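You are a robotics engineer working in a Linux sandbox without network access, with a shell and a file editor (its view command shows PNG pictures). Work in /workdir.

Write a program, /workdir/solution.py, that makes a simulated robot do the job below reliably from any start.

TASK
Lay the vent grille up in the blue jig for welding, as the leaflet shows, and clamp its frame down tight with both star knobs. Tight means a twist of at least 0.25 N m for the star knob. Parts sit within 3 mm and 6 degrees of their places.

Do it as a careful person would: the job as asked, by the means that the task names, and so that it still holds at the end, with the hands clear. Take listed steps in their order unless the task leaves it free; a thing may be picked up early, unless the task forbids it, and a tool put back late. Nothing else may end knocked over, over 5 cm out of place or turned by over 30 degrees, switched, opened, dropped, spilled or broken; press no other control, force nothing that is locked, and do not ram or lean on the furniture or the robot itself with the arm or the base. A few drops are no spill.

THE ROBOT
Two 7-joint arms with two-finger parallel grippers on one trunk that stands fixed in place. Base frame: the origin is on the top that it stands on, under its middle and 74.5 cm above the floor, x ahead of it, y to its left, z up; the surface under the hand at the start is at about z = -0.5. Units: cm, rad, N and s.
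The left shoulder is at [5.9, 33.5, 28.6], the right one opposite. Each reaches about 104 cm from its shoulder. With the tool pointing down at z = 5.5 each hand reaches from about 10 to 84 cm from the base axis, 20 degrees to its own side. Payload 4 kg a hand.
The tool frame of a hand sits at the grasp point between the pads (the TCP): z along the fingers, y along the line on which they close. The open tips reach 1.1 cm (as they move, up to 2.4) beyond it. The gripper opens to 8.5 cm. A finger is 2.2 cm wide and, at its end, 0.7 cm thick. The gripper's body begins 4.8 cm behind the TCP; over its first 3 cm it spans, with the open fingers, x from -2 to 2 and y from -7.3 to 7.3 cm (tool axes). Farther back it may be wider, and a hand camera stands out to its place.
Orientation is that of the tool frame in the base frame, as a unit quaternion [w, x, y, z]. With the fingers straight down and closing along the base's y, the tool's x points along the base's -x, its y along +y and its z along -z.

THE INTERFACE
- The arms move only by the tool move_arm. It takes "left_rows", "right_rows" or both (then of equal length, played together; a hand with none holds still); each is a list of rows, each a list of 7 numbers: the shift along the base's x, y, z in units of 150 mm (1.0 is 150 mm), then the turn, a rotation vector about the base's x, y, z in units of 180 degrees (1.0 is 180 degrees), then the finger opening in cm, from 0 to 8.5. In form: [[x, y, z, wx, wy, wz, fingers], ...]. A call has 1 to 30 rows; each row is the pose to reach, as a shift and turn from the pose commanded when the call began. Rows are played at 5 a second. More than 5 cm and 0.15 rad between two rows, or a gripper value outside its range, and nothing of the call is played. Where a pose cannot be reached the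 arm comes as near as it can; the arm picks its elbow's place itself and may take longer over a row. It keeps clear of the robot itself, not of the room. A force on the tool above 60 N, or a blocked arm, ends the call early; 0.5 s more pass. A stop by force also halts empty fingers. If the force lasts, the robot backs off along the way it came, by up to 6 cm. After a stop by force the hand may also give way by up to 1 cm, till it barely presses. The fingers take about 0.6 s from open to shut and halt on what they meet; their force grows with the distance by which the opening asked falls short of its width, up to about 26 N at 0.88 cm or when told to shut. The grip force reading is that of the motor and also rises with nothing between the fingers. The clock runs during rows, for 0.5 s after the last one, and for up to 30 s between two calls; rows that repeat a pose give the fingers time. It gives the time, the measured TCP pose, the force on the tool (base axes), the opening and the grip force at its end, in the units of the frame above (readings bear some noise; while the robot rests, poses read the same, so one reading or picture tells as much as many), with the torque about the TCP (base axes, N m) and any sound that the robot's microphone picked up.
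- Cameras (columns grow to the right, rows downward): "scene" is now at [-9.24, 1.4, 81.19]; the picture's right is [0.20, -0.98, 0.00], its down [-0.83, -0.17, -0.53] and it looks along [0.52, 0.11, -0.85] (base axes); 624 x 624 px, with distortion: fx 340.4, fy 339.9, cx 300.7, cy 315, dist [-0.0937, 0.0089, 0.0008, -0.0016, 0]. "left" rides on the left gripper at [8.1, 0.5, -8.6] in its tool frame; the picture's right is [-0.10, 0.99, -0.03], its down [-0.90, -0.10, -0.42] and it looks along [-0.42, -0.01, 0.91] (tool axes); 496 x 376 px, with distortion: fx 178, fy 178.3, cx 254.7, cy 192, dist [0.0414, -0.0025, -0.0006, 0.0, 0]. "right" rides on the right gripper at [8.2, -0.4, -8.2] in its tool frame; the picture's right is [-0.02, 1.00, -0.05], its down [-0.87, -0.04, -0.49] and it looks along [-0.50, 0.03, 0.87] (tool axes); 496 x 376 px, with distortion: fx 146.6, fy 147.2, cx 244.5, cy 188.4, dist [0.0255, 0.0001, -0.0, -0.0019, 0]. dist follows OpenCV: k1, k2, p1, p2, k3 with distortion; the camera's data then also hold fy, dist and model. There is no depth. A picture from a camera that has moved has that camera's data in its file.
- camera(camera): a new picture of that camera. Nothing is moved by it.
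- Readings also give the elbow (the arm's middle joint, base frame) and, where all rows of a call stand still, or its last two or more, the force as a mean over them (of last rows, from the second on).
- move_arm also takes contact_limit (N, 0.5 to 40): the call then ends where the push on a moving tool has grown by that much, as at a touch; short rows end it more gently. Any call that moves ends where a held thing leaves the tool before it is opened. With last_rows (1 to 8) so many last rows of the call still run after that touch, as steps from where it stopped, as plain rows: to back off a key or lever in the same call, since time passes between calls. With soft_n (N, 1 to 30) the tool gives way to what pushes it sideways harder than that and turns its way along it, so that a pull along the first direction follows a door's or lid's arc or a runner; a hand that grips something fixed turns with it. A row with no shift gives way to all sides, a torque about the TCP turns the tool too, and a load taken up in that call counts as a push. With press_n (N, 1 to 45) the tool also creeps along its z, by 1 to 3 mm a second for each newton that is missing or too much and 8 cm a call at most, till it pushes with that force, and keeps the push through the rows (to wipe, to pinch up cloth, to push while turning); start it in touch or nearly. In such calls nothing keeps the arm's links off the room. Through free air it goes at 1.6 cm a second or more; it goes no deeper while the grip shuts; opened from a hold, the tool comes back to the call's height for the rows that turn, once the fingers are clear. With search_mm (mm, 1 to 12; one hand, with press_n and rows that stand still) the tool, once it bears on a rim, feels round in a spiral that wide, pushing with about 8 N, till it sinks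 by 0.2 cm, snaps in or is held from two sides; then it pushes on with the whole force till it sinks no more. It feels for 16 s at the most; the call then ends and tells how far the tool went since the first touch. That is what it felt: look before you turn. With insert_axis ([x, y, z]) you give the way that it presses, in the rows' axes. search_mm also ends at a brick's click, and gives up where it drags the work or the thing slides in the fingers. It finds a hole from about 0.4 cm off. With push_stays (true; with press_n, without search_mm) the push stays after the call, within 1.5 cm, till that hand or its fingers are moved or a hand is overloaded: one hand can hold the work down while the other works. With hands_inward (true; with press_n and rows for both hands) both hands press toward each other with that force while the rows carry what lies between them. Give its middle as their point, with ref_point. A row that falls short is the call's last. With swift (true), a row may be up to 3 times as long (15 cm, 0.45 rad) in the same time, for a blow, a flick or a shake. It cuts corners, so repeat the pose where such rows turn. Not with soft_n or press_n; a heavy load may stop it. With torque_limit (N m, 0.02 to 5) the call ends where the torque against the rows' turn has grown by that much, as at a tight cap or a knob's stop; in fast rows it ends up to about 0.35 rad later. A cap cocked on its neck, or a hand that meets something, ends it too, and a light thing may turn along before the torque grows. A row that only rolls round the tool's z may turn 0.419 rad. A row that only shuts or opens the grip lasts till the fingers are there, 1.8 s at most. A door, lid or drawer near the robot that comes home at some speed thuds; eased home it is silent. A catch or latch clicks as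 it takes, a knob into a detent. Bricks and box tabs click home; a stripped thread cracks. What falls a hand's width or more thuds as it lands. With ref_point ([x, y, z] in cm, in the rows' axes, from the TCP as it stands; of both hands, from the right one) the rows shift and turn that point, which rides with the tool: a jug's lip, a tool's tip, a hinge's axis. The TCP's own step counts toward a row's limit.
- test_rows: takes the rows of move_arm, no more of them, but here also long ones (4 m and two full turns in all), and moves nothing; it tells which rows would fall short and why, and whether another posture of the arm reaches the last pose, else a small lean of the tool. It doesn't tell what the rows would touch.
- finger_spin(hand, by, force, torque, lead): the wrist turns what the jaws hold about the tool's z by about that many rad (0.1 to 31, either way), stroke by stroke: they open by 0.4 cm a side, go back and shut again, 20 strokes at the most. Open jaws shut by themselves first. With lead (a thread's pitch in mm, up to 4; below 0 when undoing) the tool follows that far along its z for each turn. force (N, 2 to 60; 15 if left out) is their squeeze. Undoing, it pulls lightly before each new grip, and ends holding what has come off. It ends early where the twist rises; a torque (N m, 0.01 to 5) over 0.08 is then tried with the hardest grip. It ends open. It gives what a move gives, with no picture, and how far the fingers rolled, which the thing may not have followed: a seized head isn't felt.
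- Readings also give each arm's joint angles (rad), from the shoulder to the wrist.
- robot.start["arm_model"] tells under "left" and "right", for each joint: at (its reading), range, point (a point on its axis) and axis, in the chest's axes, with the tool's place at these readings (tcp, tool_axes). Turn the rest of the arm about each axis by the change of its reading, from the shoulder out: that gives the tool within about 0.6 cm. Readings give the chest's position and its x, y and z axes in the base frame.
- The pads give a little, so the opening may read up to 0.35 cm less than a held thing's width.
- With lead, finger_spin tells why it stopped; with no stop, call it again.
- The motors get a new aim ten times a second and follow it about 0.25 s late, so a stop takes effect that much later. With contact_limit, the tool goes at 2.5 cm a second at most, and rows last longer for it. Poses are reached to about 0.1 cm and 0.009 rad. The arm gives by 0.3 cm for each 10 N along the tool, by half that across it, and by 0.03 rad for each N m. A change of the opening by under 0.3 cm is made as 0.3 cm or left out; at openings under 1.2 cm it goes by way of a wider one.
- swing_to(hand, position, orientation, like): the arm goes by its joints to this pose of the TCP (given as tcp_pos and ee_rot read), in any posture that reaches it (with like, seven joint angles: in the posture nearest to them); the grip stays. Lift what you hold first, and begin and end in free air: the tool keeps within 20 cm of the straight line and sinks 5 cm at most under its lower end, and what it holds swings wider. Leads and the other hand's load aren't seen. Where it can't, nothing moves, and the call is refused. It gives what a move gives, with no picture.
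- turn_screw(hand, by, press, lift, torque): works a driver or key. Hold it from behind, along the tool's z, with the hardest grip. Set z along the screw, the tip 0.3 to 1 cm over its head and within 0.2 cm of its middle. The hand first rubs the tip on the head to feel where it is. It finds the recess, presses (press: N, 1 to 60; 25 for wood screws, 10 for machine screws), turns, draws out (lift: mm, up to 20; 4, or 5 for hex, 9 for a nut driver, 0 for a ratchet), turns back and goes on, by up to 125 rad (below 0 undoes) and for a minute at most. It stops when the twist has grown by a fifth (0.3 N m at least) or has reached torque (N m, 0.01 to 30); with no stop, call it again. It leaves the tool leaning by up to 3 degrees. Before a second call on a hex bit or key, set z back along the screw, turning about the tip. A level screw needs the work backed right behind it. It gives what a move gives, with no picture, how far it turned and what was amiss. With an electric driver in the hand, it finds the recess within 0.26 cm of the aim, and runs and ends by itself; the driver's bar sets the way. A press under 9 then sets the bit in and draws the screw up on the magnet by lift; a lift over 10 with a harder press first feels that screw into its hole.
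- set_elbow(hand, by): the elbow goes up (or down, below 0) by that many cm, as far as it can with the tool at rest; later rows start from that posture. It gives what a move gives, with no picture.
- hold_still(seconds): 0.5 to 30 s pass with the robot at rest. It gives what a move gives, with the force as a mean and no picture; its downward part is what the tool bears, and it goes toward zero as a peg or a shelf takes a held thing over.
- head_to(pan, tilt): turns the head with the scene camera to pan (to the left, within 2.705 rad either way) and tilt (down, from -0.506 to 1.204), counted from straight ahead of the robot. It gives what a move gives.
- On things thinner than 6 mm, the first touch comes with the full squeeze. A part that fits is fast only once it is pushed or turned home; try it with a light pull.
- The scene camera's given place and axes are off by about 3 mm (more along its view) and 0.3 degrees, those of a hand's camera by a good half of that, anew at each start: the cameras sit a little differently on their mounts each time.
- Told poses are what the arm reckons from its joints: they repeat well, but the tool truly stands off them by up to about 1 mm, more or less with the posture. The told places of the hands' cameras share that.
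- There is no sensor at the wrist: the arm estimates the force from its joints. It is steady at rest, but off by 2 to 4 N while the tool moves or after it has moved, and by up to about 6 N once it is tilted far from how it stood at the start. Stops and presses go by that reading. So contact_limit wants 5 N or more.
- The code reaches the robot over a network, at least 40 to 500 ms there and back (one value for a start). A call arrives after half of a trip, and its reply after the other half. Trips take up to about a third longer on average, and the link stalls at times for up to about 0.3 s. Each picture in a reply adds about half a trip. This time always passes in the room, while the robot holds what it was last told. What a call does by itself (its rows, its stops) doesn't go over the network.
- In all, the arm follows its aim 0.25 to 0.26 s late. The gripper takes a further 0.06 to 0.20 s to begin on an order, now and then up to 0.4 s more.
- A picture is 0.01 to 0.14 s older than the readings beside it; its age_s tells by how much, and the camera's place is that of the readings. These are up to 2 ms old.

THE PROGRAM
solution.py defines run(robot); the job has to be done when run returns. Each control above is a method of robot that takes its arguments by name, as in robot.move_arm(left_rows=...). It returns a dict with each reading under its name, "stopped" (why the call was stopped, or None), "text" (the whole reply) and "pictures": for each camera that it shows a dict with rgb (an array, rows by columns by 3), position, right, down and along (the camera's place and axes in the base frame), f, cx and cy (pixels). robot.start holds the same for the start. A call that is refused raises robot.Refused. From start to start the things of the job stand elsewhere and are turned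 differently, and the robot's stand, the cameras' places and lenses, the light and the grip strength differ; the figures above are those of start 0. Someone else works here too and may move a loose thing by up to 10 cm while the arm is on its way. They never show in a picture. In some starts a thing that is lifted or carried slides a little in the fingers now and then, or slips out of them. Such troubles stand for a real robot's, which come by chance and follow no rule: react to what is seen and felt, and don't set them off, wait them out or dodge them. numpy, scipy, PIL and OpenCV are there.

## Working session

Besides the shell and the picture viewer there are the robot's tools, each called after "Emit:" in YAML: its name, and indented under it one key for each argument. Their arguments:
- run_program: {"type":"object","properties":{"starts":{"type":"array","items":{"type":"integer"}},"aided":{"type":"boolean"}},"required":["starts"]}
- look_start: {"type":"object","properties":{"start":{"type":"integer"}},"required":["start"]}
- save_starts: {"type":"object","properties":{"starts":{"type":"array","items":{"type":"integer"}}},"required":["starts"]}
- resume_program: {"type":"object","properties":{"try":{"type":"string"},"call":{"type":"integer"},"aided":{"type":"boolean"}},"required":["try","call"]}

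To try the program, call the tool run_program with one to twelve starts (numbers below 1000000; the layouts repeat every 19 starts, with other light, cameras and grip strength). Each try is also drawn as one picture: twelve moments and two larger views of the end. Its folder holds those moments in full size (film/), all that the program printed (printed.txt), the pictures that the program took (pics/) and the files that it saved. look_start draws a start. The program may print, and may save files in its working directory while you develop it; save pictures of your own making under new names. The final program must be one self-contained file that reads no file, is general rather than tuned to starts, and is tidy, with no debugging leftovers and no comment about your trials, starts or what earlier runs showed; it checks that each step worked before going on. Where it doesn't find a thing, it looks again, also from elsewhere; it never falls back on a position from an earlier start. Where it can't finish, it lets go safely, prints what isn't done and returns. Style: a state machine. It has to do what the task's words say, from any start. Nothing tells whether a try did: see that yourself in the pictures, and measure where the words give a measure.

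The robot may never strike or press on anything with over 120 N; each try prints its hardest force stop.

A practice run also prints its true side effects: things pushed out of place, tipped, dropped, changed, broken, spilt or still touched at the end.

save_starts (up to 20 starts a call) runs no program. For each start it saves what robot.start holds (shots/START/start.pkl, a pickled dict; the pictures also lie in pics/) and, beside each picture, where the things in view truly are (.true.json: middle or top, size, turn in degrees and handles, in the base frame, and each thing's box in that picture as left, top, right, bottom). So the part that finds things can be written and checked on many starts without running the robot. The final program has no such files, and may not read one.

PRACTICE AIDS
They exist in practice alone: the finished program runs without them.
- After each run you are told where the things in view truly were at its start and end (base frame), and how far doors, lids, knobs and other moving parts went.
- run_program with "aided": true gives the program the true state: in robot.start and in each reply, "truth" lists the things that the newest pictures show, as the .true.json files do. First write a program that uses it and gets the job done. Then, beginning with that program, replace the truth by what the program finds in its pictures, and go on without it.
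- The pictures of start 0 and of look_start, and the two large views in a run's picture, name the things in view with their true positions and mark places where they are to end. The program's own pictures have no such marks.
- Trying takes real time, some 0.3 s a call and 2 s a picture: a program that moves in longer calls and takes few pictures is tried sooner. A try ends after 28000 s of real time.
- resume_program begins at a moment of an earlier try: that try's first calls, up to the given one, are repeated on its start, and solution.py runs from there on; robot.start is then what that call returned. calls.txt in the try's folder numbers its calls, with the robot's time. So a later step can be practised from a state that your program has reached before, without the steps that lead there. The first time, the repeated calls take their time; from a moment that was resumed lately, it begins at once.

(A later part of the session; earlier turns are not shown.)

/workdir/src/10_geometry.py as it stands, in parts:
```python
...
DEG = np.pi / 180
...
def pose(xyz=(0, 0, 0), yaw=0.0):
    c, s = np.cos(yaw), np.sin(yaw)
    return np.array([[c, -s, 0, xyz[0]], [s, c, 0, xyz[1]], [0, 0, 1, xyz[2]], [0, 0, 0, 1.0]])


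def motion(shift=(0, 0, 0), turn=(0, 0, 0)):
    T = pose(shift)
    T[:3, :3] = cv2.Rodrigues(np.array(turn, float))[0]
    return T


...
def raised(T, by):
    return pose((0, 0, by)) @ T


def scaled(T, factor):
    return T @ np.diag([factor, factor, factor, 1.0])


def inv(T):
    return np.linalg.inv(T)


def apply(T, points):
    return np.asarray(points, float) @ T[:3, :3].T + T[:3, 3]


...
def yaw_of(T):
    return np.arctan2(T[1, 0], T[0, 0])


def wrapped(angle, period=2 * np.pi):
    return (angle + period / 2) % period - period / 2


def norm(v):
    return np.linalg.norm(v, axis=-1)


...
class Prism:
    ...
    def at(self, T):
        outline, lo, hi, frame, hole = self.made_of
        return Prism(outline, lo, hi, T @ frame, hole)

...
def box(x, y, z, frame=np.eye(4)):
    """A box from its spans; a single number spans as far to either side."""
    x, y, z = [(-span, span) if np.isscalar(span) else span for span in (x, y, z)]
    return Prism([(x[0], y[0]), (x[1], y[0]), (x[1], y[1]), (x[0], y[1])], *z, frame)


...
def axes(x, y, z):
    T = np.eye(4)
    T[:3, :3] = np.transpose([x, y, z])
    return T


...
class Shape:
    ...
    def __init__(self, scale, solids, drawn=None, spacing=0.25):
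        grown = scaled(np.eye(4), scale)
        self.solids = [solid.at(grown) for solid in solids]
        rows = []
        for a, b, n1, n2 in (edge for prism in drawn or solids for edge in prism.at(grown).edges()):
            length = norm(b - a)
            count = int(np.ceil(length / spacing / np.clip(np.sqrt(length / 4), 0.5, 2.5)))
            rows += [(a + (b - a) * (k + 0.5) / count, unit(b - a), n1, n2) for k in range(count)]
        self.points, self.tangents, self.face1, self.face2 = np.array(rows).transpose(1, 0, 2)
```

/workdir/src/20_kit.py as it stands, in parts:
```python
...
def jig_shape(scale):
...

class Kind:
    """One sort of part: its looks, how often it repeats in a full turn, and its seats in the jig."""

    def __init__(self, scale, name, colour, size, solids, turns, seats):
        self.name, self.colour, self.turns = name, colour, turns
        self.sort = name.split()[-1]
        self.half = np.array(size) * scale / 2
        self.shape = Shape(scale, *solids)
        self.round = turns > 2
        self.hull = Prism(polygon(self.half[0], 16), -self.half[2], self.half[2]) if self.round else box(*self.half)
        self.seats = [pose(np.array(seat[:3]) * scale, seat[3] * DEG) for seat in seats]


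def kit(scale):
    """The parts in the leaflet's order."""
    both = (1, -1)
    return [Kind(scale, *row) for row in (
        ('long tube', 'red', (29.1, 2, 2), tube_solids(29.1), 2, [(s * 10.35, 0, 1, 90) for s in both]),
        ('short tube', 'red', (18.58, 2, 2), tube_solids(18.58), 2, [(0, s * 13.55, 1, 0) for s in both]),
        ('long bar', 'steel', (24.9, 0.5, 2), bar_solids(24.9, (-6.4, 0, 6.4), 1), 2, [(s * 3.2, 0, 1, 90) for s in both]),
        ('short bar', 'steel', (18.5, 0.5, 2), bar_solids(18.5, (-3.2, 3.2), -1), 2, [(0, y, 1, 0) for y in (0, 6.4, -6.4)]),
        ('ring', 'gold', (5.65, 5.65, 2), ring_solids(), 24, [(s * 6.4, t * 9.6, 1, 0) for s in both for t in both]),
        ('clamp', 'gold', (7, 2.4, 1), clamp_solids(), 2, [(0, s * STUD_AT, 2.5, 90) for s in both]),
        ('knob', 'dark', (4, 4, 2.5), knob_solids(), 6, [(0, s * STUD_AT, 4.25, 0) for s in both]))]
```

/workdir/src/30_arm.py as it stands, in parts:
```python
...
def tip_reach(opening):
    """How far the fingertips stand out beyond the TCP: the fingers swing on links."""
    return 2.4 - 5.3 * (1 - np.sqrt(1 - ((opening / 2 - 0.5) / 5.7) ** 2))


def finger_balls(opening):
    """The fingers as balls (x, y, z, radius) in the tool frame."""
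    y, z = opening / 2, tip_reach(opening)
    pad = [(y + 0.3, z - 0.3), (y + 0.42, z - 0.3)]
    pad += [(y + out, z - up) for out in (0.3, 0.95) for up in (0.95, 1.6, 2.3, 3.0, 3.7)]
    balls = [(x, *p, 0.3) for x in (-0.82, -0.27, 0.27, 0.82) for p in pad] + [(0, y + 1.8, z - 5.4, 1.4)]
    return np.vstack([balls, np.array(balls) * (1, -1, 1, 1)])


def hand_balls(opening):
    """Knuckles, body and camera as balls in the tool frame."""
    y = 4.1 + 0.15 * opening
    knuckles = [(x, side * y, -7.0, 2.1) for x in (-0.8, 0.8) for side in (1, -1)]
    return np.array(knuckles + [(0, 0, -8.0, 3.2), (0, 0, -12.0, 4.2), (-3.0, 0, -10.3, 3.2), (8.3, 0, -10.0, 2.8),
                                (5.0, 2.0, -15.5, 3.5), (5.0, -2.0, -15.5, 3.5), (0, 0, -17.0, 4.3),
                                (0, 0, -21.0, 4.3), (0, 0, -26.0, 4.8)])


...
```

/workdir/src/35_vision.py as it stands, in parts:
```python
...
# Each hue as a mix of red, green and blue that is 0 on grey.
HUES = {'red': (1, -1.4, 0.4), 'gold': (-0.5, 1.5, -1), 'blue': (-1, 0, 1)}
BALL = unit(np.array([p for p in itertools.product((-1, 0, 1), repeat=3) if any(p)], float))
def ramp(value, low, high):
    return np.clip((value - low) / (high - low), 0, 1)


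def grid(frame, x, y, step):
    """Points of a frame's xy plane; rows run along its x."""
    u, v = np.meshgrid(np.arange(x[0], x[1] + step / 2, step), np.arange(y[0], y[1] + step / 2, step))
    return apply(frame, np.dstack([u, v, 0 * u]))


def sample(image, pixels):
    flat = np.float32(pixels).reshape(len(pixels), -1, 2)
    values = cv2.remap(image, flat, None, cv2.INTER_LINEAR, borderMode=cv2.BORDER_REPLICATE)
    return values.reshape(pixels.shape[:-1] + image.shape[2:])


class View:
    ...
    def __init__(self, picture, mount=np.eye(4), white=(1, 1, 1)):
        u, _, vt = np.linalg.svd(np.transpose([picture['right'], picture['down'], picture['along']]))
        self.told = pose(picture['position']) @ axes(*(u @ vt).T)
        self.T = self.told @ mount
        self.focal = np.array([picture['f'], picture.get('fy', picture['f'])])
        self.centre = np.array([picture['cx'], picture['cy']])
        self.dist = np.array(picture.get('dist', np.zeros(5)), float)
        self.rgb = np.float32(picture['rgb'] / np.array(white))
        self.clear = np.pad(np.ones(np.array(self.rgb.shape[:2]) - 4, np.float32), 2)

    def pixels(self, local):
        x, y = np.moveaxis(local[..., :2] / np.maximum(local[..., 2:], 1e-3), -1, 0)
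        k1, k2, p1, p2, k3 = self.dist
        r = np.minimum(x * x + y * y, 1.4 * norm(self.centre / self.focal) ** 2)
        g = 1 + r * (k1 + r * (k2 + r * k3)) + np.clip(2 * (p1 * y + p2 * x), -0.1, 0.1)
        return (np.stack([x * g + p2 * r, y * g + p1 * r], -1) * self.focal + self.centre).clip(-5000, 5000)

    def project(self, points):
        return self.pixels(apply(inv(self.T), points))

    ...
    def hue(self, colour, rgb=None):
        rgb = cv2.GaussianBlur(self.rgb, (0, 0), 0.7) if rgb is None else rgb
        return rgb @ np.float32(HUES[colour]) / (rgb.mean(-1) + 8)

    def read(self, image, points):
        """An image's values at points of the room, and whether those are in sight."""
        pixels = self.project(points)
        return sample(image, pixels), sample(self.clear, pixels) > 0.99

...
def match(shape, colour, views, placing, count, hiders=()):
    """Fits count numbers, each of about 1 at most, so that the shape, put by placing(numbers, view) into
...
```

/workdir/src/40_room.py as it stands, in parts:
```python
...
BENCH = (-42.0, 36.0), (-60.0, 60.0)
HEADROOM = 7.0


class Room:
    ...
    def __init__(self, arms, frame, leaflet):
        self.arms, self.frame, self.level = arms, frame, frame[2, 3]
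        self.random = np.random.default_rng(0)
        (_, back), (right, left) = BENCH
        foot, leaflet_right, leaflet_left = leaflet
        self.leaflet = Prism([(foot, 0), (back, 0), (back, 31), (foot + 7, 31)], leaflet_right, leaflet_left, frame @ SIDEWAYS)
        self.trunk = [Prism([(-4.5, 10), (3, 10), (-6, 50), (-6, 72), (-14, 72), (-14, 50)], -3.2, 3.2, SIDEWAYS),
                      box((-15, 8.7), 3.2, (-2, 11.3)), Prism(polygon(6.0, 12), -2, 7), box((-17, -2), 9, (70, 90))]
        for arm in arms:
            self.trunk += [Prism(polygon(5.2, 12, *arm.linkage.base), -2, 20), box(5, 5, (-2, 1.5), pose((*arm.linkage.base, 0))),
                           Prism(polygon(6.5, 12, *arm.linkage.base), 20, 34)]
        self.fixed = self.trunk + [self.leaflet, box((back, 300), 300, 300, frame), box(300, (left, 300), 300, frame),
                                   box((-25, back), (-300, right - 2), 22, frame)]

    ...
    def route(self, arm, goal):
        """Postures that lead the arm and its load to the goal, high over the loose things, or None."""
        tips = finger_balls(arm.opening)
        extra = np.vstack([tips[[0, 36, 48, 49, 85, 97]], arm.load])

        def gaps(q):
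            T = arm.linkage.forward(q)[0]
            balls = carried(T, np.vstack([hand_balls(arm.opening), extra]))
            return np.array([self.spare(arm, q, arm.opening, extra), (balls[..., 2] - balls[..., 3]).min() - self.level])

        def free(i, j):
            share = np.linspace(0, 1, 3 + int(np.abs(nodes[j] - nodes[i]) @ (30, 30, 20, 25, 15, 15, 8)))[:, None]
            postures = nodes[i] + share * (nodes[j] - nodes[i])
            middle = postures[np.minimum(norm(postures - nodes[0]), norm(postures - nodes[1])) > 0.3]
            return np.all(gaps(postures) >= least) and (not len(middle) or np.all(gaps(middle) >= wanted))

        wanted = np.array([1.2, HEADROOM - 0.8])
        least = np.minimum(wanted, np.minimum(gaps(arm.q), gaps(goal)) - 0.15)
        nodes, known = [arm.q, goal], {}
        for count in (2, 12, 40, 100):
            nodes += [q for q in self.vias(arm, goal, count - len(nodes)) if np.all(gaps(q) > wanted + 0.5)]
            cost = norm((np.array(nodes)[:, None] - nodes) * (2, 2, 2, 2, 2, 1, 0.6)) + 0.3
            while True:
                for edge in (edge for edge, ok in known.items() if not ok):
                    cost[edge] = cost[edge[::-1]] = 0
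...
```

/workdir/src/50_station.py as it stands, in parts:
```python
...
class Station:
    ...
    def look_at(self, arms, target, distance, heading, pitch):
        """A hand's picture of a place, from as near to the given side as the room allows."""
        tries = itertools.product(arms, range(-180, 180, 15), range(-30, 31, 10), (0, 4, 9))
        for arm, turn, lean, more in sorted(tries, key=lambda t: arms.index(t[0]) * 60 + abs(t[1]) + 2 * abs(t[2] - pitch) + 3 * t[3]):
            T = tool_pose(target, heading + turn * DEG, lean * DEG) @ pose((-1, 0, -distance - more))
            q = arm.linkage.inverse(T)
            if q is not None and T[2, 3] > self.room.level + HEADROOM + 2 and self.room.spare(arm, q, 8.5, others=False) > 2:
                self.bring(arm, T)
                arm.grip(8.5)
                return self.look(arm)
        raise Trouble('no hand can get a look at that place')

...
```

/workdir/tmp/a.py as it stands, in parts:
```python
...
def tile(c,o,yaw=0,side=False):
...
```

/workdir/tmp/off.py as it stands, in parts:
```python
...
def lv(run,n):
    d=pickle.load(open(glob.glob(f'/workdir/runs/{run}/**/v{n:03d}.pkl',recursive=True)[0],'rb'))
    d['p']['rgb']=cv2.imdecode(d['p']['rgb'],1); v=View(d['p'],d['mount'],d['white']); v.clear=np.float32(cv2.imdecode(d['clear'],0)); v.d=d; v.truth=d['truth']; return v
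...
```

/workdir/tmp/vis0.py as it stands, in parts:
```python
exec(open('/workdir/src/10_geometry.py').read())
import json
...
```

View /workdir/tmp/o.png

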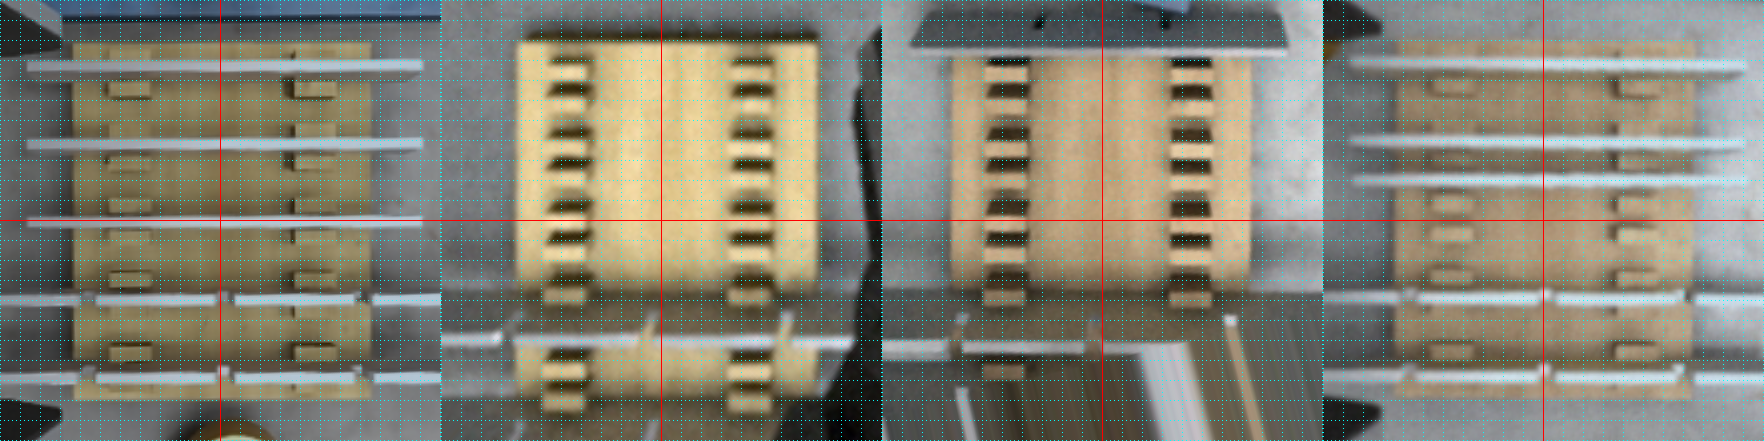

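```bash
cd /workdir; python3 - <<'EOF'
s=open('src/30_arm.py').read()
s=s.replace('''    pad = [(y + 0.3, z - 0.3), (y + 0.42, z - 0.3)]
    pad += [(y + out, z - up) for out in (0.3, 0.95) for up in (0.95, 1.6, 2.3, 3.0, 3.7)]
    balls = [(x, *p, 0.3) for x in (-0.82, -0.27, 0.27, 0.82) for p in pad] + [(0, y + 1.8, z - 5.4, 1.4)]
    return np.vstack([balls, np.array(balls) * (1, -1, 1, 1)])
''','''    profile = [(0, 0), (0.38, 0), (0.75, 0), (0, 0.7), (1.25, 0.7), (0, 1.6), (1.6, 1.6), (0, 2.8), (2.1, 2.8), (3.0, 4.3)]
    return np.array([(x, side * (y + out), z - up) for side in (1, -1) for x in np.linspace(-1.1, 1.1, 6)
                     for out, up in profile])
''').replace('def finger_balls','def finger_points').replace('"""The fingers as balls (x, y, z, radius) in the tool frame."""','"""Points on the fingers in the tool frame."""').replace('as balls in the tool','as balls (x, y, z, radius) in the tool')
open('src/30_arm.py','w').write(s)
s=open('src/40_room.py').read()
s=s.replace('''        tips = finger_balls(arm.opening)
        extra = np.vstack([tips[[0, 36, 48, 49, 85, 97]], arm.load])
''','''        tips = [(0, side * (arm.opening / 2 + 0.6), tip_reach(arm.opening) - 1.2, 1.2) for side in (1, -1)]
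        extra = np.vstack([tips, arm.load])
''').replace("HEADROOM - 0.8","self.headroom").replace("HEADROOM = 7.0\n","").replace("        self.random =","        self.headroom = 6.0\n        self.random =")
open('src/40_room.py','w').write(s)
s=open('src/50_station.py').read()
s=s.replace("HEADROOM + 2","self.room.headroom + 3")
open('src/50_station.py','w').write(s)
s=open('src/20_kit.py').read()
s=s.replace('''class Kind:''','''def rack_solids():
    board = box(7.5, 9, 0.6)
    blocks = [box(1, (side * 0.35, side * 1.1), (0.6, 1.7), pose((x, 3.6 * slot, 0)))
              for x in (-4.5, 4.5) for slot in range(-2, 3) for side in (1, -1)]
    return [board] + blocks, [board]


class Kind:''')
s=s.replace("[(s * 3.2, 0, 1, 90) for s in both]),\n        ('short bar'","[(s * 3.2, 0, 1, 90) for s in both]),\n        ('short bar'")
s+='''

def rack_kind(scale):
    return Kind(scale, 'rack', 'wood', (15, 18, 1.2), rack_solids(), 2, [])


class Part:
    def __init__(self, kind, T):
        self.kind, self.T = kind, T
        self.seat = None

    def solids(self):
        return [solid.at(self.T) for solid in self.kind.shape.solids]
'''
open('src/20_kit.py','w').write(s)
s=open('src/35_vision.py').read()
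s=s.replace("'blue': (-1, 0, 1)}","'wood': (1, 0, -1), 'blue': (-1, 0, 1)}")
s=s.replace('''    def read(self, image''','''    def likeness(self, colour):
        """How much each pixel has the colour, from 0 to 1."""
        red, gold, warm = self.hue('red'), self.hue('gold'), self.hue('wood')
        if colour == 'red':
            return ramp(red, 0.17, 0.35)
        if colour in ('gold', 'wood'):
            return (ramp(gold, 0.1, 0.28) if colour == 'gold' else ramp(warm, 0.15, 0.3)) * ramp(red - gold, 0.25, 0.1)
        grey = ramp(np.maximum(np.abs(warm), np.abs(red)), 0.32, 0.16)
        if colour == 'steel':
            return grey
        light = cv2.GaussianBlur(self.rgb.mean(2), (0, 0), 0.7)
        around = cv2.GaussianBlur(light * self.clear, (0, 0), 25) / (cv2.GaussianBlur(self.clear, (0, 0), 25) + 1e-3)
        return grey * ramp(light / (around + 1), 1.05, 0.7)

    def field(self, colour, blur):
        """The colour's likeness, its edges as vectors at twice their angle, and whether the pixel is clear."""
        if colour not in self.fields:
            soft = cv2.GaussianBlur(self.rgb, (0, 0), 0.7)
            level = cv2.GaussianBlur(soft.mean(2), (0, 0), 5)[..., None] + 15
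            dy, dx = np.gradient(soft, axis=(0, 1)) / level
            edges = cv2.GaussianBlur(np.dstack([(dx * dx - dy * dy).sum(2), 2 * (dx * dy).sum(2)]), (0, 0), 0.6)
            edges /= norm(edges)[..., None] + 0.07 ** 2 + 0.2 * cv2.dilate(norm(edges), np.ones((5, 5)))[..., None]
            like = cv2.dilate(self.likeness(colour) * self.clear, np.ones((3, 3)))
            self.fields[colour] = np.dstack([like, edges * (like * self.clear)[..., None]])
        return np.dstack([cv2.GaussianBlur(self.fields[colour], (0, 0), blur), self.clear])

    def read(self, image''')
s=s.replace("np.float32), 2)\n","np.float32), 2)\n        self.fields = {}\n")
open('src/35_vision.py','w').write(s)
EOF
cat > src/45_search.py <<'EOF'


# ---------------------------------------------------------------- searching

class Relief:
    """The heights of the known things over the bench."""

    STEP = 0.1

    def __init__(self, frame, solids):
        self.level = frame[2, 3]
        self.to_cells = inv(scaled(frame @ pose((BENCH[0][0], BENCH[1][0], 0)), self.STEP))
        heights = np.full([int(np.ptp(span) / self.STEP) for span in BENCH[::-1]], self.level, np.float32)
        for solid in sorted(solids, key=lambda solid: solid.corners[:, 2].max()):
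            corners = np.int32(np.round(apply(self.to_cells, solid.corners)[:, :2]))
            cv2.fillConvexPoly(heights, cv2.convexHull(corners), solid.corners[:, 2].max())
        self.grown = {0: heights}

    def above(self, points, margin=0):
        """How high the points are over the highest thing within the margin."""
        if margin not in self.grown:
            size = 2 * round(margin / self.STEP) + 1
            self.grown[margin] = cv2.dilate(self.grown[0], cv2.getStructuringElement(cv2.MORPH_ELLIPSE, (size, size)))
        heights = self.grown[margin]
        x, y = np.moveaxis(np.rint(apply(self.to_cells, points)[..., :2]).astype(int), -1, 0)
        return points[..., 2] - heights[y.clip(0, len(heights) - 1), x.clip(0, heights.shape[1] - 1)]


def merit(kind, poses, views, fields, relief):
    """How well the pictures bear out a part at each of many poses."""
    shape = kind.shape
    pick = np.random.default_rng(0).choice(len(shape.points), 120, p=shape.shares / shape.shares.sum())
    points, tangents, face1, face2 = (np.float32(a[pick]) for a in (shape.points, shape.tangents, shape.face1, shape.face2))
    sharp = ((face1 * face2).sum(1) < 0.8) * (0.5 if kind.colour == 'steel' else 0.15)
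    sums = np.zeros((4, len(poses), len(points)), np.float32)
    for view, field in zip(views, fields):
        T = np.float32(inv(view.T) @ poses)
        turn, shift = T[:, :3, :3].transpose(0, 2, 1), T[:, None, :3, 3]
        eyes = -(turn * shift).sum(2)
        first, second = (eyes @ face.T - (points * face).sum(1) for face in (face1, face2))
        local, along = points @ turn + shift, tangents @ turn
        like, cosine, sine, seen = np.moveaxis(sample(field, view.pixels(local)), -1, 0)
        dx, dy = (along[..., i] * local[..., 2] - local[..., i] * along[..., 2] for i in (0, 1))
        edge = (cosine * (dy * dy - dx * dx) - sine * 2 * dx * dy) / (dx * dx + dy * dy + 1e-6)
        shown = seen * np.where(first * second < 0, 1, (first > 0) * sharp)
        sums += seen * like, seen, shown * edge, shown
    like, seen, edge, shown = (sums / np.maximum(sums[1], 1)).mean(2)
    sunk = ramp(-relief.above(points @ poses[:, :3, :3].transpose(0, 2, 1) + poses[:, None, :3, 3]), 0.2, 0.6).mean(1)
    return (0.3 * like / (seen + 0.02) + 0.7 * edge / (shown + 0.02)) * (0.4 + 0.6 * seen) - sunk


def seek(kind, views, relief, places, tumbled):
    """The likeliest poses of a part near some places, best first. Unless tumbled, it lies level at their height."""
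    random = np.random.default_rng(0)
    sizes = [view.focal[0] / norm(view.T[:3, 3] - places[norm(places - view.T[:3, 3]).argmin()]) for view in views]

    def fields(blur):
        return [view.field(kind.colour, blur * size) for view, size in zip(views, sizes)]

    seen = np.array([sample(field, view.project(places)) for view, field in zip(views, fields(0.3 + kind.half[1] / 4))])
    odds = ((seen[..., 0] * seen[..., 3]).sum(0) / (seen[..., 3].sum(0) + 0.1)) ** 3 + 1e-9
    poses = np.array([pose(place, random.uniform(0, 2 * np.pi))
                      for place in random.choice(places, 20000 if tumbled else 5000, p=odds / odds.sum())])
    if tumbled:
        angles = random.uniform(-1, 1, (len(poses), 2)) * (min(2.5 / kind.half[0], 0.6), np.pi)
        poses[:, :3, :3] = poses[:, :3, :3] @ Rotation.from_euler('YX', angles).as_matrix()
    steps = np.r_[1 + kind.half[0] / 6, 1, 1, 1 / np.sqrt((kind.half ** 2).sum() - kind.half ** 2)]
    steps *= (1, 1, tumbled, tumbled, tumbled, 1)
    scores = merit(kind, poses, views, fields(0.7), relief)
    for keep, brood, blur in ((600, 6, 0.6), (200, 12, 0.3), (60, 20, 0.15), (20, 30, 0.06)):
        poses, maps = poses[np.argsort(-scores)[:keep if tumbled else keep // 3]], fields(blur)
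        for _ in range(6 if tumbled else 3):
            change = random.normal(size=(len(poses), brood, 6)) * (random.random((len(poses), brood, 6)) < 0.6)
            change *= steps * (blur + 0.05) * np.linspace(0, 3, brood)[:, None]
            moves = np.tile(np.eye(4), (len(poses), brood, 1, 1))
            moves[..., :3, :3] = Rotation.from_rotvec(change[..., 3:].reshape(-1, 3)).as_matrix().reshape(-1, brood, 3, 3)
            moves[..., :3, 3] = change[..., :3]
            young = poses[:, None] @ moves
            scores = merit(kind, young.reshape(-1, 4, 4), views, maps, relief).reshape(-1, brood)
            poses, scores = young[np.arange(len(young)), scores.argmax(1)], scores.max(1)
    order = np.argsort(-scores)
    return poses[order], scores[order]


def fit(kind, T, views, spread, hiders=()):
    """Refines a part's pose within a spread of shifts and turns in its own axes. Gives it with support and doubt."""
    spread = np.array(spread, float)

    def placed(x):
        return T @ motion(x[:3] * spread[:3], x[3:] * spread[3:])

    x, support, doubt = match(kind.shape, kind.colour, views, lambda x, view: inv(view.T) @ placed(x), 6, hiders)
    return placed(x), support, doubt * spread
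EOF
python3 - <<'EOF'
s=open('/workdir/src/10_geometry.py').read()
s=s.replace("        rows = []\n","        rows, shares = [], []\n").replace("for k in range(count)]\n        self.points","for k in range(count)]\n            shares += [length / count * (1 if n1 @ n2 < 0.8 else 0.15)] * count\n        self.shares = np.array(shares)\n        self.points")
open('/workdir/src/10_geometry.py','w').write(s)
s=open('/workdir/src/35_vision.py').read()
s=s.replace("self.focal = np.array(","self.focal = np.float32(").replace("self.centre = np.array(","self.centre = np.float32(").replace("np.array(picture.get('dist', np.zeros(5)), float)","np.float32(picture.get('dist', np.zeros(5)))")
open('/workdir/src/35_vision.py','w').write(s)
EOF
cd tmp; cat >> off.py <<'EOF'
NAMES=['long frame tube', 'short frame tube', 'long notched bar', 'short notched bar', 'gilt ring', 'clamp bar', 'star knob']
TN=dict(zip(['long tube','short tube','long bar','short bar','ring','clamp','knob'],NAMES))
def err(K,T,truth):
    ts=[t for t in truth if t['name']==TN[K.name]]
    if not ts: return None
    t=min(ts,key=lambda t:norm(T[:3,3]-t['centre']))
    return np.r_[T[:3,3]-t['centre'],wrapped(yaw_of(T)-t['yaw']*DEG,2*np.pi/K.turns)/DEG*(K.turns<9),np.arccos(np.clip(T[2,2],-1,1))/DEG,t['tilt']].round(2)
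EOF
cat > t.py <<'EOF'
from off import *
for s in (0,4,9,12,14,16):
    run=f'009_start{s}'; v=lv(run,12); S=v.d['scale']; J=v.d['jig']; F=raised(J,-S); solids=[x.at(J) for x in jig_shape(S).solids]
    kinds=kit(S); hv=lv(run,13); parts=[]; t0=time.time(); out=[]
    for K in [rack_kind(S)]+kinds:
        for n in range(max(1,len(K.seats)+1)):
            rel=Relief(F,solids)
            if K.sort=='bar': pl=grid(raised(parts[0].T,1.6*S),(-3,3),(-10,10),.2); vs=[v,hv]
            else: pl=grid(raised(F,K.half[2]),(-40,34),(-58,58),.6); vs=[v]
            pl=pl.reshape(-1,3); pl=pl[rel.above(pl)>-.2]
            P,sc=seek(K,vs,rel,pl,False)
            if n==len(K.seats) and n: out.append(f'(next {sc[0]:.2f})'); continue
            T,sup,d=fit(K,P[0],vs,(.3,.15,0,0,0,.2/K.half[0]))
            e=err(K,T,v.truth) if K.seats else np.zeros(6)
            out.append(f'{K.name[0]}{K.sort[:2]} {sc[0]:.2f}/{sup:.2f}'+(f' BAD{e[[0,1,3]]}' if norm(e[:3])>.45 or abs(e[3])>3+20*K.round else ''))
            parts.append(Part(K,T)); solids+=parts[-1].solids()
    print(s,round(time.time()-t0),' '.join(out))
    pickle.dump([(p.kind.name,p.T) for p in parts],open(f'parts{s}.pkl','wb'))
EOF
python3 t.py
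```

```text
0 6 rra 0.37/0.37 ltu 0.63/1.00 ltu 0.41/0.59 BAD[19.92 18.79 82.59] (next 0.38) stu 0.43/0.96 BAD[5.96 7.78 4.68] stu 0.43/1.00 (next 0.34) lba 0.56/0.84 lba 0.54/0.64 BAD[2.31 3.94 0.37] (next 0.53) sba 0.49/0.60 BAD[ 3.72 -6.2   0.39] sba 0.49/0.77 sba 0.49/0.76 (next 0.49) rri 0.66/0.84 rri 0.66/0.87 rri 0.65/0.86 rri 0.66/0.85 (next 0.52) ccl 0.63/0.81 ccl 0.67/0.82 (next 0.35) kkn 0.68/0.88 BAD[-3.97 38.97  4.34] kkn 0.66/0.90 (next 0.47)
4 6 rra 0.51/0.94 ltu 0.42/1.00 BAD[-0.32  0.35 -1.13] ltu 0.38/0.90 BAD[  4.63  19.3  -26.  ] (next 0.35) stu 0.36/0.88 BAD[-10.03  -9.54  -6.09] stu 0.26/0.49 BAD[  9.99  -9.43 -38.89] (next 0.24) lba 0.54/0.77 lba 0.54/0.61 BAD[ 2.62  4.32 -0.16] (next 0.51) sba 0.52/0.53 sba 0.54/0.69 sba 0.52/0.69 BAD[-1.88 -8.9  -0.14] (next 0.47) rri 0.63/0.83 rri 0.62/0.85 rri 0.60/0.79 rri 0.47/0.82 (next 0.47) ccl 0.66/0.83 ccl 0.67/0.83 (next 0.31) kkn 0.68/0.89 BAD[ -2.76  33.3  -26.34] kkn 0.58/0.91 (next 0.56)
9 6 rra 0.46/0.94 ltu 0.46/1.00 BAD[-0.4   0.36 -1.23] ltu 0.46/1.00 BAD[  4.92 -10.82  -7.36] (next 0.31) stu 0.36/0.40 BAD[-0.59 -3.29 24.06] stu 0.35/0.87 BAD[  2.19   6.64 -16.  ] (next 0.32) lba 0.58/0.57 BAD[4.4  7.14 0.37] lba 0.57/0.61 BAD[3.7  5.36 0.08] (next 0.57) sba 0.57/0.80 sba 0.54/0.58 BAD[ 0.34 -5.95 -0.57] sba 0.49/0.71 BAD[  2.21 -10.49   0.47] (next 0.48) rri 0.68/0.90 rri 0.67/0.89 rri 0.63/0.88 rri 0.54/0.89 (next 0.52) ccl 0.66/0.83 ccl 0.34/0.32 BAD[-1.73 34.77 26.57] (next 0.29) kkn 0.69/0.96 kkn 0.67/0.93 (next 0.51)
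12 6 rra 0.37/0.40 ltu 0.70/0.95 ltu 0.70/0.94 (next 0.53) stu 0.70/0.91 stu 0.69/1.00 (next 0.50) lba 0.61/0.63 BAD[4.68 0.57 0.12] lba 0.56/0.61 BAD[2.68 7.11 0.2 ] (next 0.54) sba 0.55/0.72 BAD[-1.47  1.21  0.11] sba 0.52/0.73 BAD[-7.19 -3.31 -1.04] sba 0.51/0.87 (next 0.51) rri 0.63/0.82 rri 0.62/0.85 rri 0.60/0.85 rri 0.59/0.83 (next 0.50) ccl 0.62/0.83 ccl 0.61/0.82 BAD[-0.09  0.1  -3.32] (next 0.39) kkn 0.70/0.84 BAD[48.39 28.89 17.4 ] kkn 0.57/1.00 (next 0.54)
14 6 rra 0.44/0.44 ltu 0.72/0.82 ltu 0.67/0.79 (next 0.52) stu 0.67/0.87 stu 0.55/1.00 (next 0.46) lba 0.61/0.65 BAD[4.96 1.77 0.47] lba 0.54/0.53 BAD[4.87 6.21 0.49] (next 0.56) sba 0.54/0.70 BAD[ 2.55 -1.34  0.55] sba 0.52/0.94 sba 0.47/0.44 BAD[ 4.95 -3.17  0.42] (next 0.48) rri 0.66/0.83 rri 0.66/0.86 rri 0.65/0.84 rri 0.65/0.87 (next 0.53) ccl 0.65/0.83 ccl 0.63/0.83 (next 0.39) kkn 0.69/0.90 kkn 0.67/0.93 BAD[-10.78 -38.15  -3.41] (next 0.56)
16 6 rra 0.37/0.36 ltu 0.75/1.00 ltu 0.74/1.00 (next 0.49) stu 0.70/1.00 stu 0.70/0.98 (next 0.45) lba 0.55/0.70 lba 0.54/0.65 BAD[-3.    3.32  0.29] (next 0.47) sba 0.52/0.69 BAD[ 0.44 -0.55  0.29] sba 0.41/0.52 BAD[ 5.4  -3.38 -0.83] sba 0.44/0.54 BAD[ 3.96 -9.36 -1.15] (next 0.41) rri 0.71/0.86 rri 0.71/0.79 rri 0.69/0.82 rri 0.67/0.84 (next 0.59) ccl 0.71/0.83 ccl 0.66/0.83 (next 0.38) kkn 0.66/0.93 kkn 0.51/0.71 BAD[-20.24 -49.52 -24.31] (next 0.50)
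```

```bash
cd /workdir && ls && wc -l src/* && cat mk.sh && cat src/10_geometry.py src/20_kit.py
```

```text
__pycache__
mk.sh
pics
runs
shots
solution.py
src
start0
tmp
  146 src/10_geometry.py
  104 src/20_kit.py
  151 src/30_arm.py
  184 src/35_vision.py
  108 src/40_room.py
   93 src/45_search.py
  126 src/50_station.py
  912 total
#!/bin/bash
cd /workdir; cat "$@" > solution.py; python3 -m py_compile solution.py
import itertools

import cv2
import numpy as np
from scipy import ndimage
from scipy.sparse.csgraph import dijkstra
from scipy.spatial.transform import Rotation

UP = np.array([0.0, 0.0, 1.0])
DEG = np.pi / 180


class Trouble(Exception):
    """A step did not work out; the state machine decides what comes next."""


# ---------------------------------------------------------------- geometry

def pose(xyz=(0, 0, 0), yaw=0.0):
    c, s = np.cos(yaw), np.sin(yaw)
    return np.array([[c, -s, 0, xyz[0]], [s, c, 0, xyz[1]], [0, 0, 1, xyz[2]], [0, 0, 0, 1.0]])


def motion(shift=(0, 0, 0), turn=(0, 0, 0)):
    T = pose(shift)
    T[:3, :3] = cv2.Rodrigues(np.array(turn, float))[0]
    return T


def moved(T, shift=(0, 0, 0), turn=(0, 0, 0)):
    """T shifted, and turned about its own origin, both in the outer axes."""
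    out = pose(T[:3, 3] + shift)
    out[:3, :3] = cv2.Rodrigues(np.array(turn, float))[0] @ T[:3, :3]
    return out


def raised(T, by):
    return pose((0, 0, by)) @ T


def scaled(T, factor):
    return T @ np.diag([factor, factor, factor, 1.0])


def inv(T):
    return np.linalg.inv(T)


def apply(T, points):
    return np.asarray(points, float) @ T[:3, :3].T + T[:3, 3]


def turn_between(A, B):
    return Rotation.from_matrix(B[:3, :3] @ A[:3, :3].T).as_rotvec()


def yaw_of(T):
    return np.arctan2(T[1, 0], T[0, 0])


def wrapped(angle, period=2 * np.pi):
    return (angle + period / 2) % period - period / 2


def norm(v):
    return np.linalg.norm(v, axis=-1)


def unit(v):
    return v / np.maximum(norm(v)[..., None], 1e-9)


class Prism:
    """An outline, drawn out from lo to hi along the z of a frame. hides and gap need it convex."""

    def __init__(self, outline, lo, hi, frame=np.eye(4), hole=False):
        self.made_of = outline, lo, hi, frame, hole
        self.n = len(outline)
        self.corners = apply(frame, [(*p, z) for z in (lo, hi) for p in outline])
        low, high = self.corners[:self.n], self.corners[self.n:]
        axis, sides = unit(high[0] - low[0]), np.roll(low, -1, 0) - low
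        sense = np.sign(np.cross(low, sides).sum(0) @ axis) * (-1 if hole else 1)
        self.normals = np.vstack([sense * unit(np.cross(sides, axis)), -axis, axis])
        self.offsets = (np.vstack([low, low[0], high[0]]) * self.normals).sum(1)

    def at(self, T):
        outline, lo, hi, frame, hole = self.made_of
        return Prism(outline, lo, hi, T @ frame, hole)

    def edges(self):
        """Each edge as its two ends and the normals of its two faces."""
        n, c, f = self.n, self.corners, self.normals
        for i in range(n):
            j = (i + 1) % n
            yield c[i], c[j], f[n], f[i]
            yield c[n + i], c[n + j], f[n + 1], f[i]
            yield c[j], c[n + j], f[i], f[j]

    def hides(self, eye, points, grow=0.0):
        """Which of the lines from the eye to the points pass through the prism."""
        rate = (points - eye) @ self.normals.T
        rate[np.abs(rate) < 1e-9] = 1e-9
        t = (self.offsets + grow - self.normals @ eye) / rate
        return np.where(rate < 0, t, 0).max(-1) < np.where(rate > 0, t, 1).min(-1).clip(max=1)

    def gap(self, points):
        """How far at least the points lie outside (below 0: inside)."""
        return (points @ self.normals.T - self.offsets).max(-1)


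def box(x, y, z, frame=np.eye(4)):
    """A box from its spans; a single number spans as far to either side."""
    x, y, z = [(-span, span) if np.isscalar(span) else span for span in (x, y, z)]
    return Prism([(x[0], y[0]), (x[1], y[0]), (x[1], y[1]), (x[0], y[1])], *z, frame)


def polygon(radius, n=24, x=0.0, y=0.0):
    a = np.arange(n) * 2 * np.pi / n
    return np.c_[x + radius * np.cos(a), y + radius * np.sin(a)]


def axes(x, y, z):
    T = np.eye(4)
    T[:3, :3] = np.transpose([x, y, z])
    return T


def clearance(balls, solids):
    """The least gap between balls (x, y, z, radius) and solids."""
    return min([(solid.gap(balls[..., :3]) - balls[..., 3]).min() for solid in solids], default=np.inf)


class Shape:
    """Convex solids, with points along the drawn edges to be matched to pictures."""

    def __init__(self, scale, solids, drawn=None, spacing=0.25):
        grown = scaled(np.eye(4), scale)
        self.solids = [solid.at(grown) for solid in solids]
        rows, shares = [], []
        for a, b, n1, n2 in (edge for prism in drawn or solids for edge in prism.at(grown).edges()):
            length = norm(b - a)
            count = int(np.ceil(length / spacing / np.clip(np.sqrt(length / 4), 0.5, 2.5)))
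            rows += [(a + (b - a) * (k + 0.5) / count, unit(b - a), n1, n2) for k in range(count)]
            shares += [length / count * (1 if n1 @ n2 < 0.8 else 0.15)] * count
        self.shares = np.array(shares)
        self.points, self.tangents, self.face1, self.face2 = np.array(rows).transpose(1, 0, 2)


# ---------------------------------------------------------------- the kit
# Nominal sizes in cm; the kit's true scale is measured on the jig. The jig's frame lies in the middle of
# the plate's top, with x across the plate, away from the robot, and y along it.

PLATE = np.array([12.91, 20.92])
PLATE_THICKNESS = 1.0
STUD_AT, STUD_HEIGHT = 16.55, 3.8
SIDEWAYS = axes((1, 0, 0), (0, 0, 1), (0, 1, 0))

# Stops, mirrored into all quarters: the axis that they face, the face's place and back, their middle and length.
STOPS = [(0, 3.5, 1, 3.2, 2.0), (0, 2.9, -1, 3.2, 2.0), (0, 9.3, -1, 3.2, 1.6), (0, 11.4, 1, 10.0, 1.6),
         (1, 14.6, 1, 10.4, 1.6), (1, 14.6, 1, 6.0, 1.6), (1, 12.5, -1, 0.0, 3.0)]


def jig_shape(scale):
    solids = [box(*PLATE, (-PLATE_THICKNESS, 0))]
    for side in (1, -1):
        for axis, face, back, middle, length in STOPS:
            profile = [(face, 0), (face + back * 0.6, 0), (face + back * 0.6, 0.9), (face + back * 0.3, 0.9), (face, 0.5)]
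            frame = axes(side * np.eye(3)[axis], UP, np.eye(3)[1 - axis])
            solids += [Prism(profile, at - length / 2, at + length / 2, frame) for at in {middle, -middle}]
        heel = pose((0, side * 19.15, 0))
        solids += [box(1.88, 0.8, (0, 2), heel), box((1.25, 1.88), 0.8, (2, 2.7), heel),
                   box((-1.88, -1.25), 0.8, (2, 2.7), heel), Prism(polygon(0.4, 12, 0, side * STUD_AT), 0, STUD_HEIGHT)]
    return Shape(scale, solids)


def tube_solids(length):
    return [box(length / 2, 1, 1)], None


def bar_solids(length, notches, up):
    """A flat bar on edge, notched to half its height from above (up = 1) or from below (up = -1)."""
    ends = [-length / 2] + [at + side * 0.3 for at in notches for side in (-1, 1)] + [length / 2]
    outline = [(ends[-1], up), (ends[-1], -up), (ends[0], -up), (ends[0], up)]
    for at in notches:
        outline += [(at + x, up * z) for x, z in ((-0.55, 1), (-0.3, 0.7), (-0.3, 0), (0.3, 0), (0.3, 0.7), (0.55, 1))]
    teeth = [box(span, 0.25, (0, up)) for span in zip(ends[::2], ends[1::2])]
    return [box(length / 2, 0.25, (-up, 0))] + teeth, [Prism(outline, -0.25, 0.25, SIDEWAYS)]


def ring_solids():
    outer, inner = polygon(2.82, 18), polygon(2.58, 18)
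    wall = [Prism([outer[i - 1], outer[i], inner[i], inner[i - 1]], -0.95, 0.95) for i in range(18)]
    return wall, [Prism(polygon(2.83, 36), -0.95, 0.95), Prism(polygon(2.53, 36), -0.95, 0.95, hole=True)]


def clamp_solids():
    body = box(3.5, 1.2, 0.5)
    return [body], [body, Prism(polygon(0.48, 18), -0.5, 0.5, hole=True)]


def knob_solids():
    hub = Prism(polygon(0.9, 12), -1.25, 0.1)
    star = polygon(1.86 + 0.14 * np.cos(np.arange(48) * np.pi / 4), 48)
    return [hub, Prism(polygon(1.72, 12), 0.1, 1.25)], [hub, Prism(star, 0.1, 1.25)]


def rack_solids():
    board = box(7.5, 9, 0.6)
    blocks = [box(1, (side * 0.35, side * 1.1), (0.6, 1.7), pose((x, 3.6 * slot, 0)))
              for x in (-4.5, 4.5) for slot in range(-2, 3) for side in (1, -1)]
    return [board] + blocks, [board]


class Kind:
    """One sort of part: its looks, how often it repeats in a full turn, and its seats in the jig."""

    def __init__(self, scale, name, colour, size, solids, turns, seats):
        self.name, self.colour, self.turns = name, colour, turns
        self.sort = name.split()[-1]
        self.half = np.array(size) * scale / 2
        self.shape = Shape(scale, *solids)
        self.round = turns > 2
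        self.hull = Prism(polygon(self.half[0], 16), -self.half[2], self.half[2]) if self.round else box(*self.half)
        self.seats = [pose(np.array(seat[:3]) * scale, seat[3] * DEG) for seat in seats]


def kit(scale):
    """The parts in the leaflet's order."""
    both = (1, -1)
    return [Kind(scale, *row) for row in (
        ('long tube', 'red', (29.1, 2, 2), tube_solids(29.1), 2, [(s * 10.35, 0, 1, 90) for s in both]),
        ('short tube', 'red', (18.58, 2, 2), tube_solids(18.58), 2, [(0, s * 13.55, 1, 0) for s in both]),
        ('long bar', 'steel', (24.9, 0.5, 2), bar_solids(24.9, (-6.4, 0, 6.4), 1), 2, [(s * 3.2, 0, 1, 90) for s in both]),
        ('short bar', 'steel', (18.5, 0.5, 2), bar_solids(18.5, (-3.2, 3.2), -1), 2, [(0, y, 1, 0) for y in (0, 6.4, -6.4)]),
        ('ring', 'gold', (5.65, 5.65, 2), ring_solids(), 24, [(s * 6.4, t * 9.6, 1, 0) for s in both for t in both]),
        ('clamp', 'gold', (7, 2.4, 1), clamp_solids(), 2, [(0, s * STUD_AT, 2.5, 90) for s in both]),
        ('knob', 'dark', (4, 4, 2.5), knob_solids(), 6, [(0, s * STUD_AT, 4.25, 0) for s in both]))]


def rack_kind(scale):
    return Kind(scale, 'rack', 'wood', (15, 18, 1.2), rack_solids(), 2, [])


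class Part:
    def __init__(self, kind, T):
        self.kind, self.T = kind, T
        self.seat = None

    def solids(self):
        return [solid.at(self.T) for solid in self.kind.shape.solids]
```

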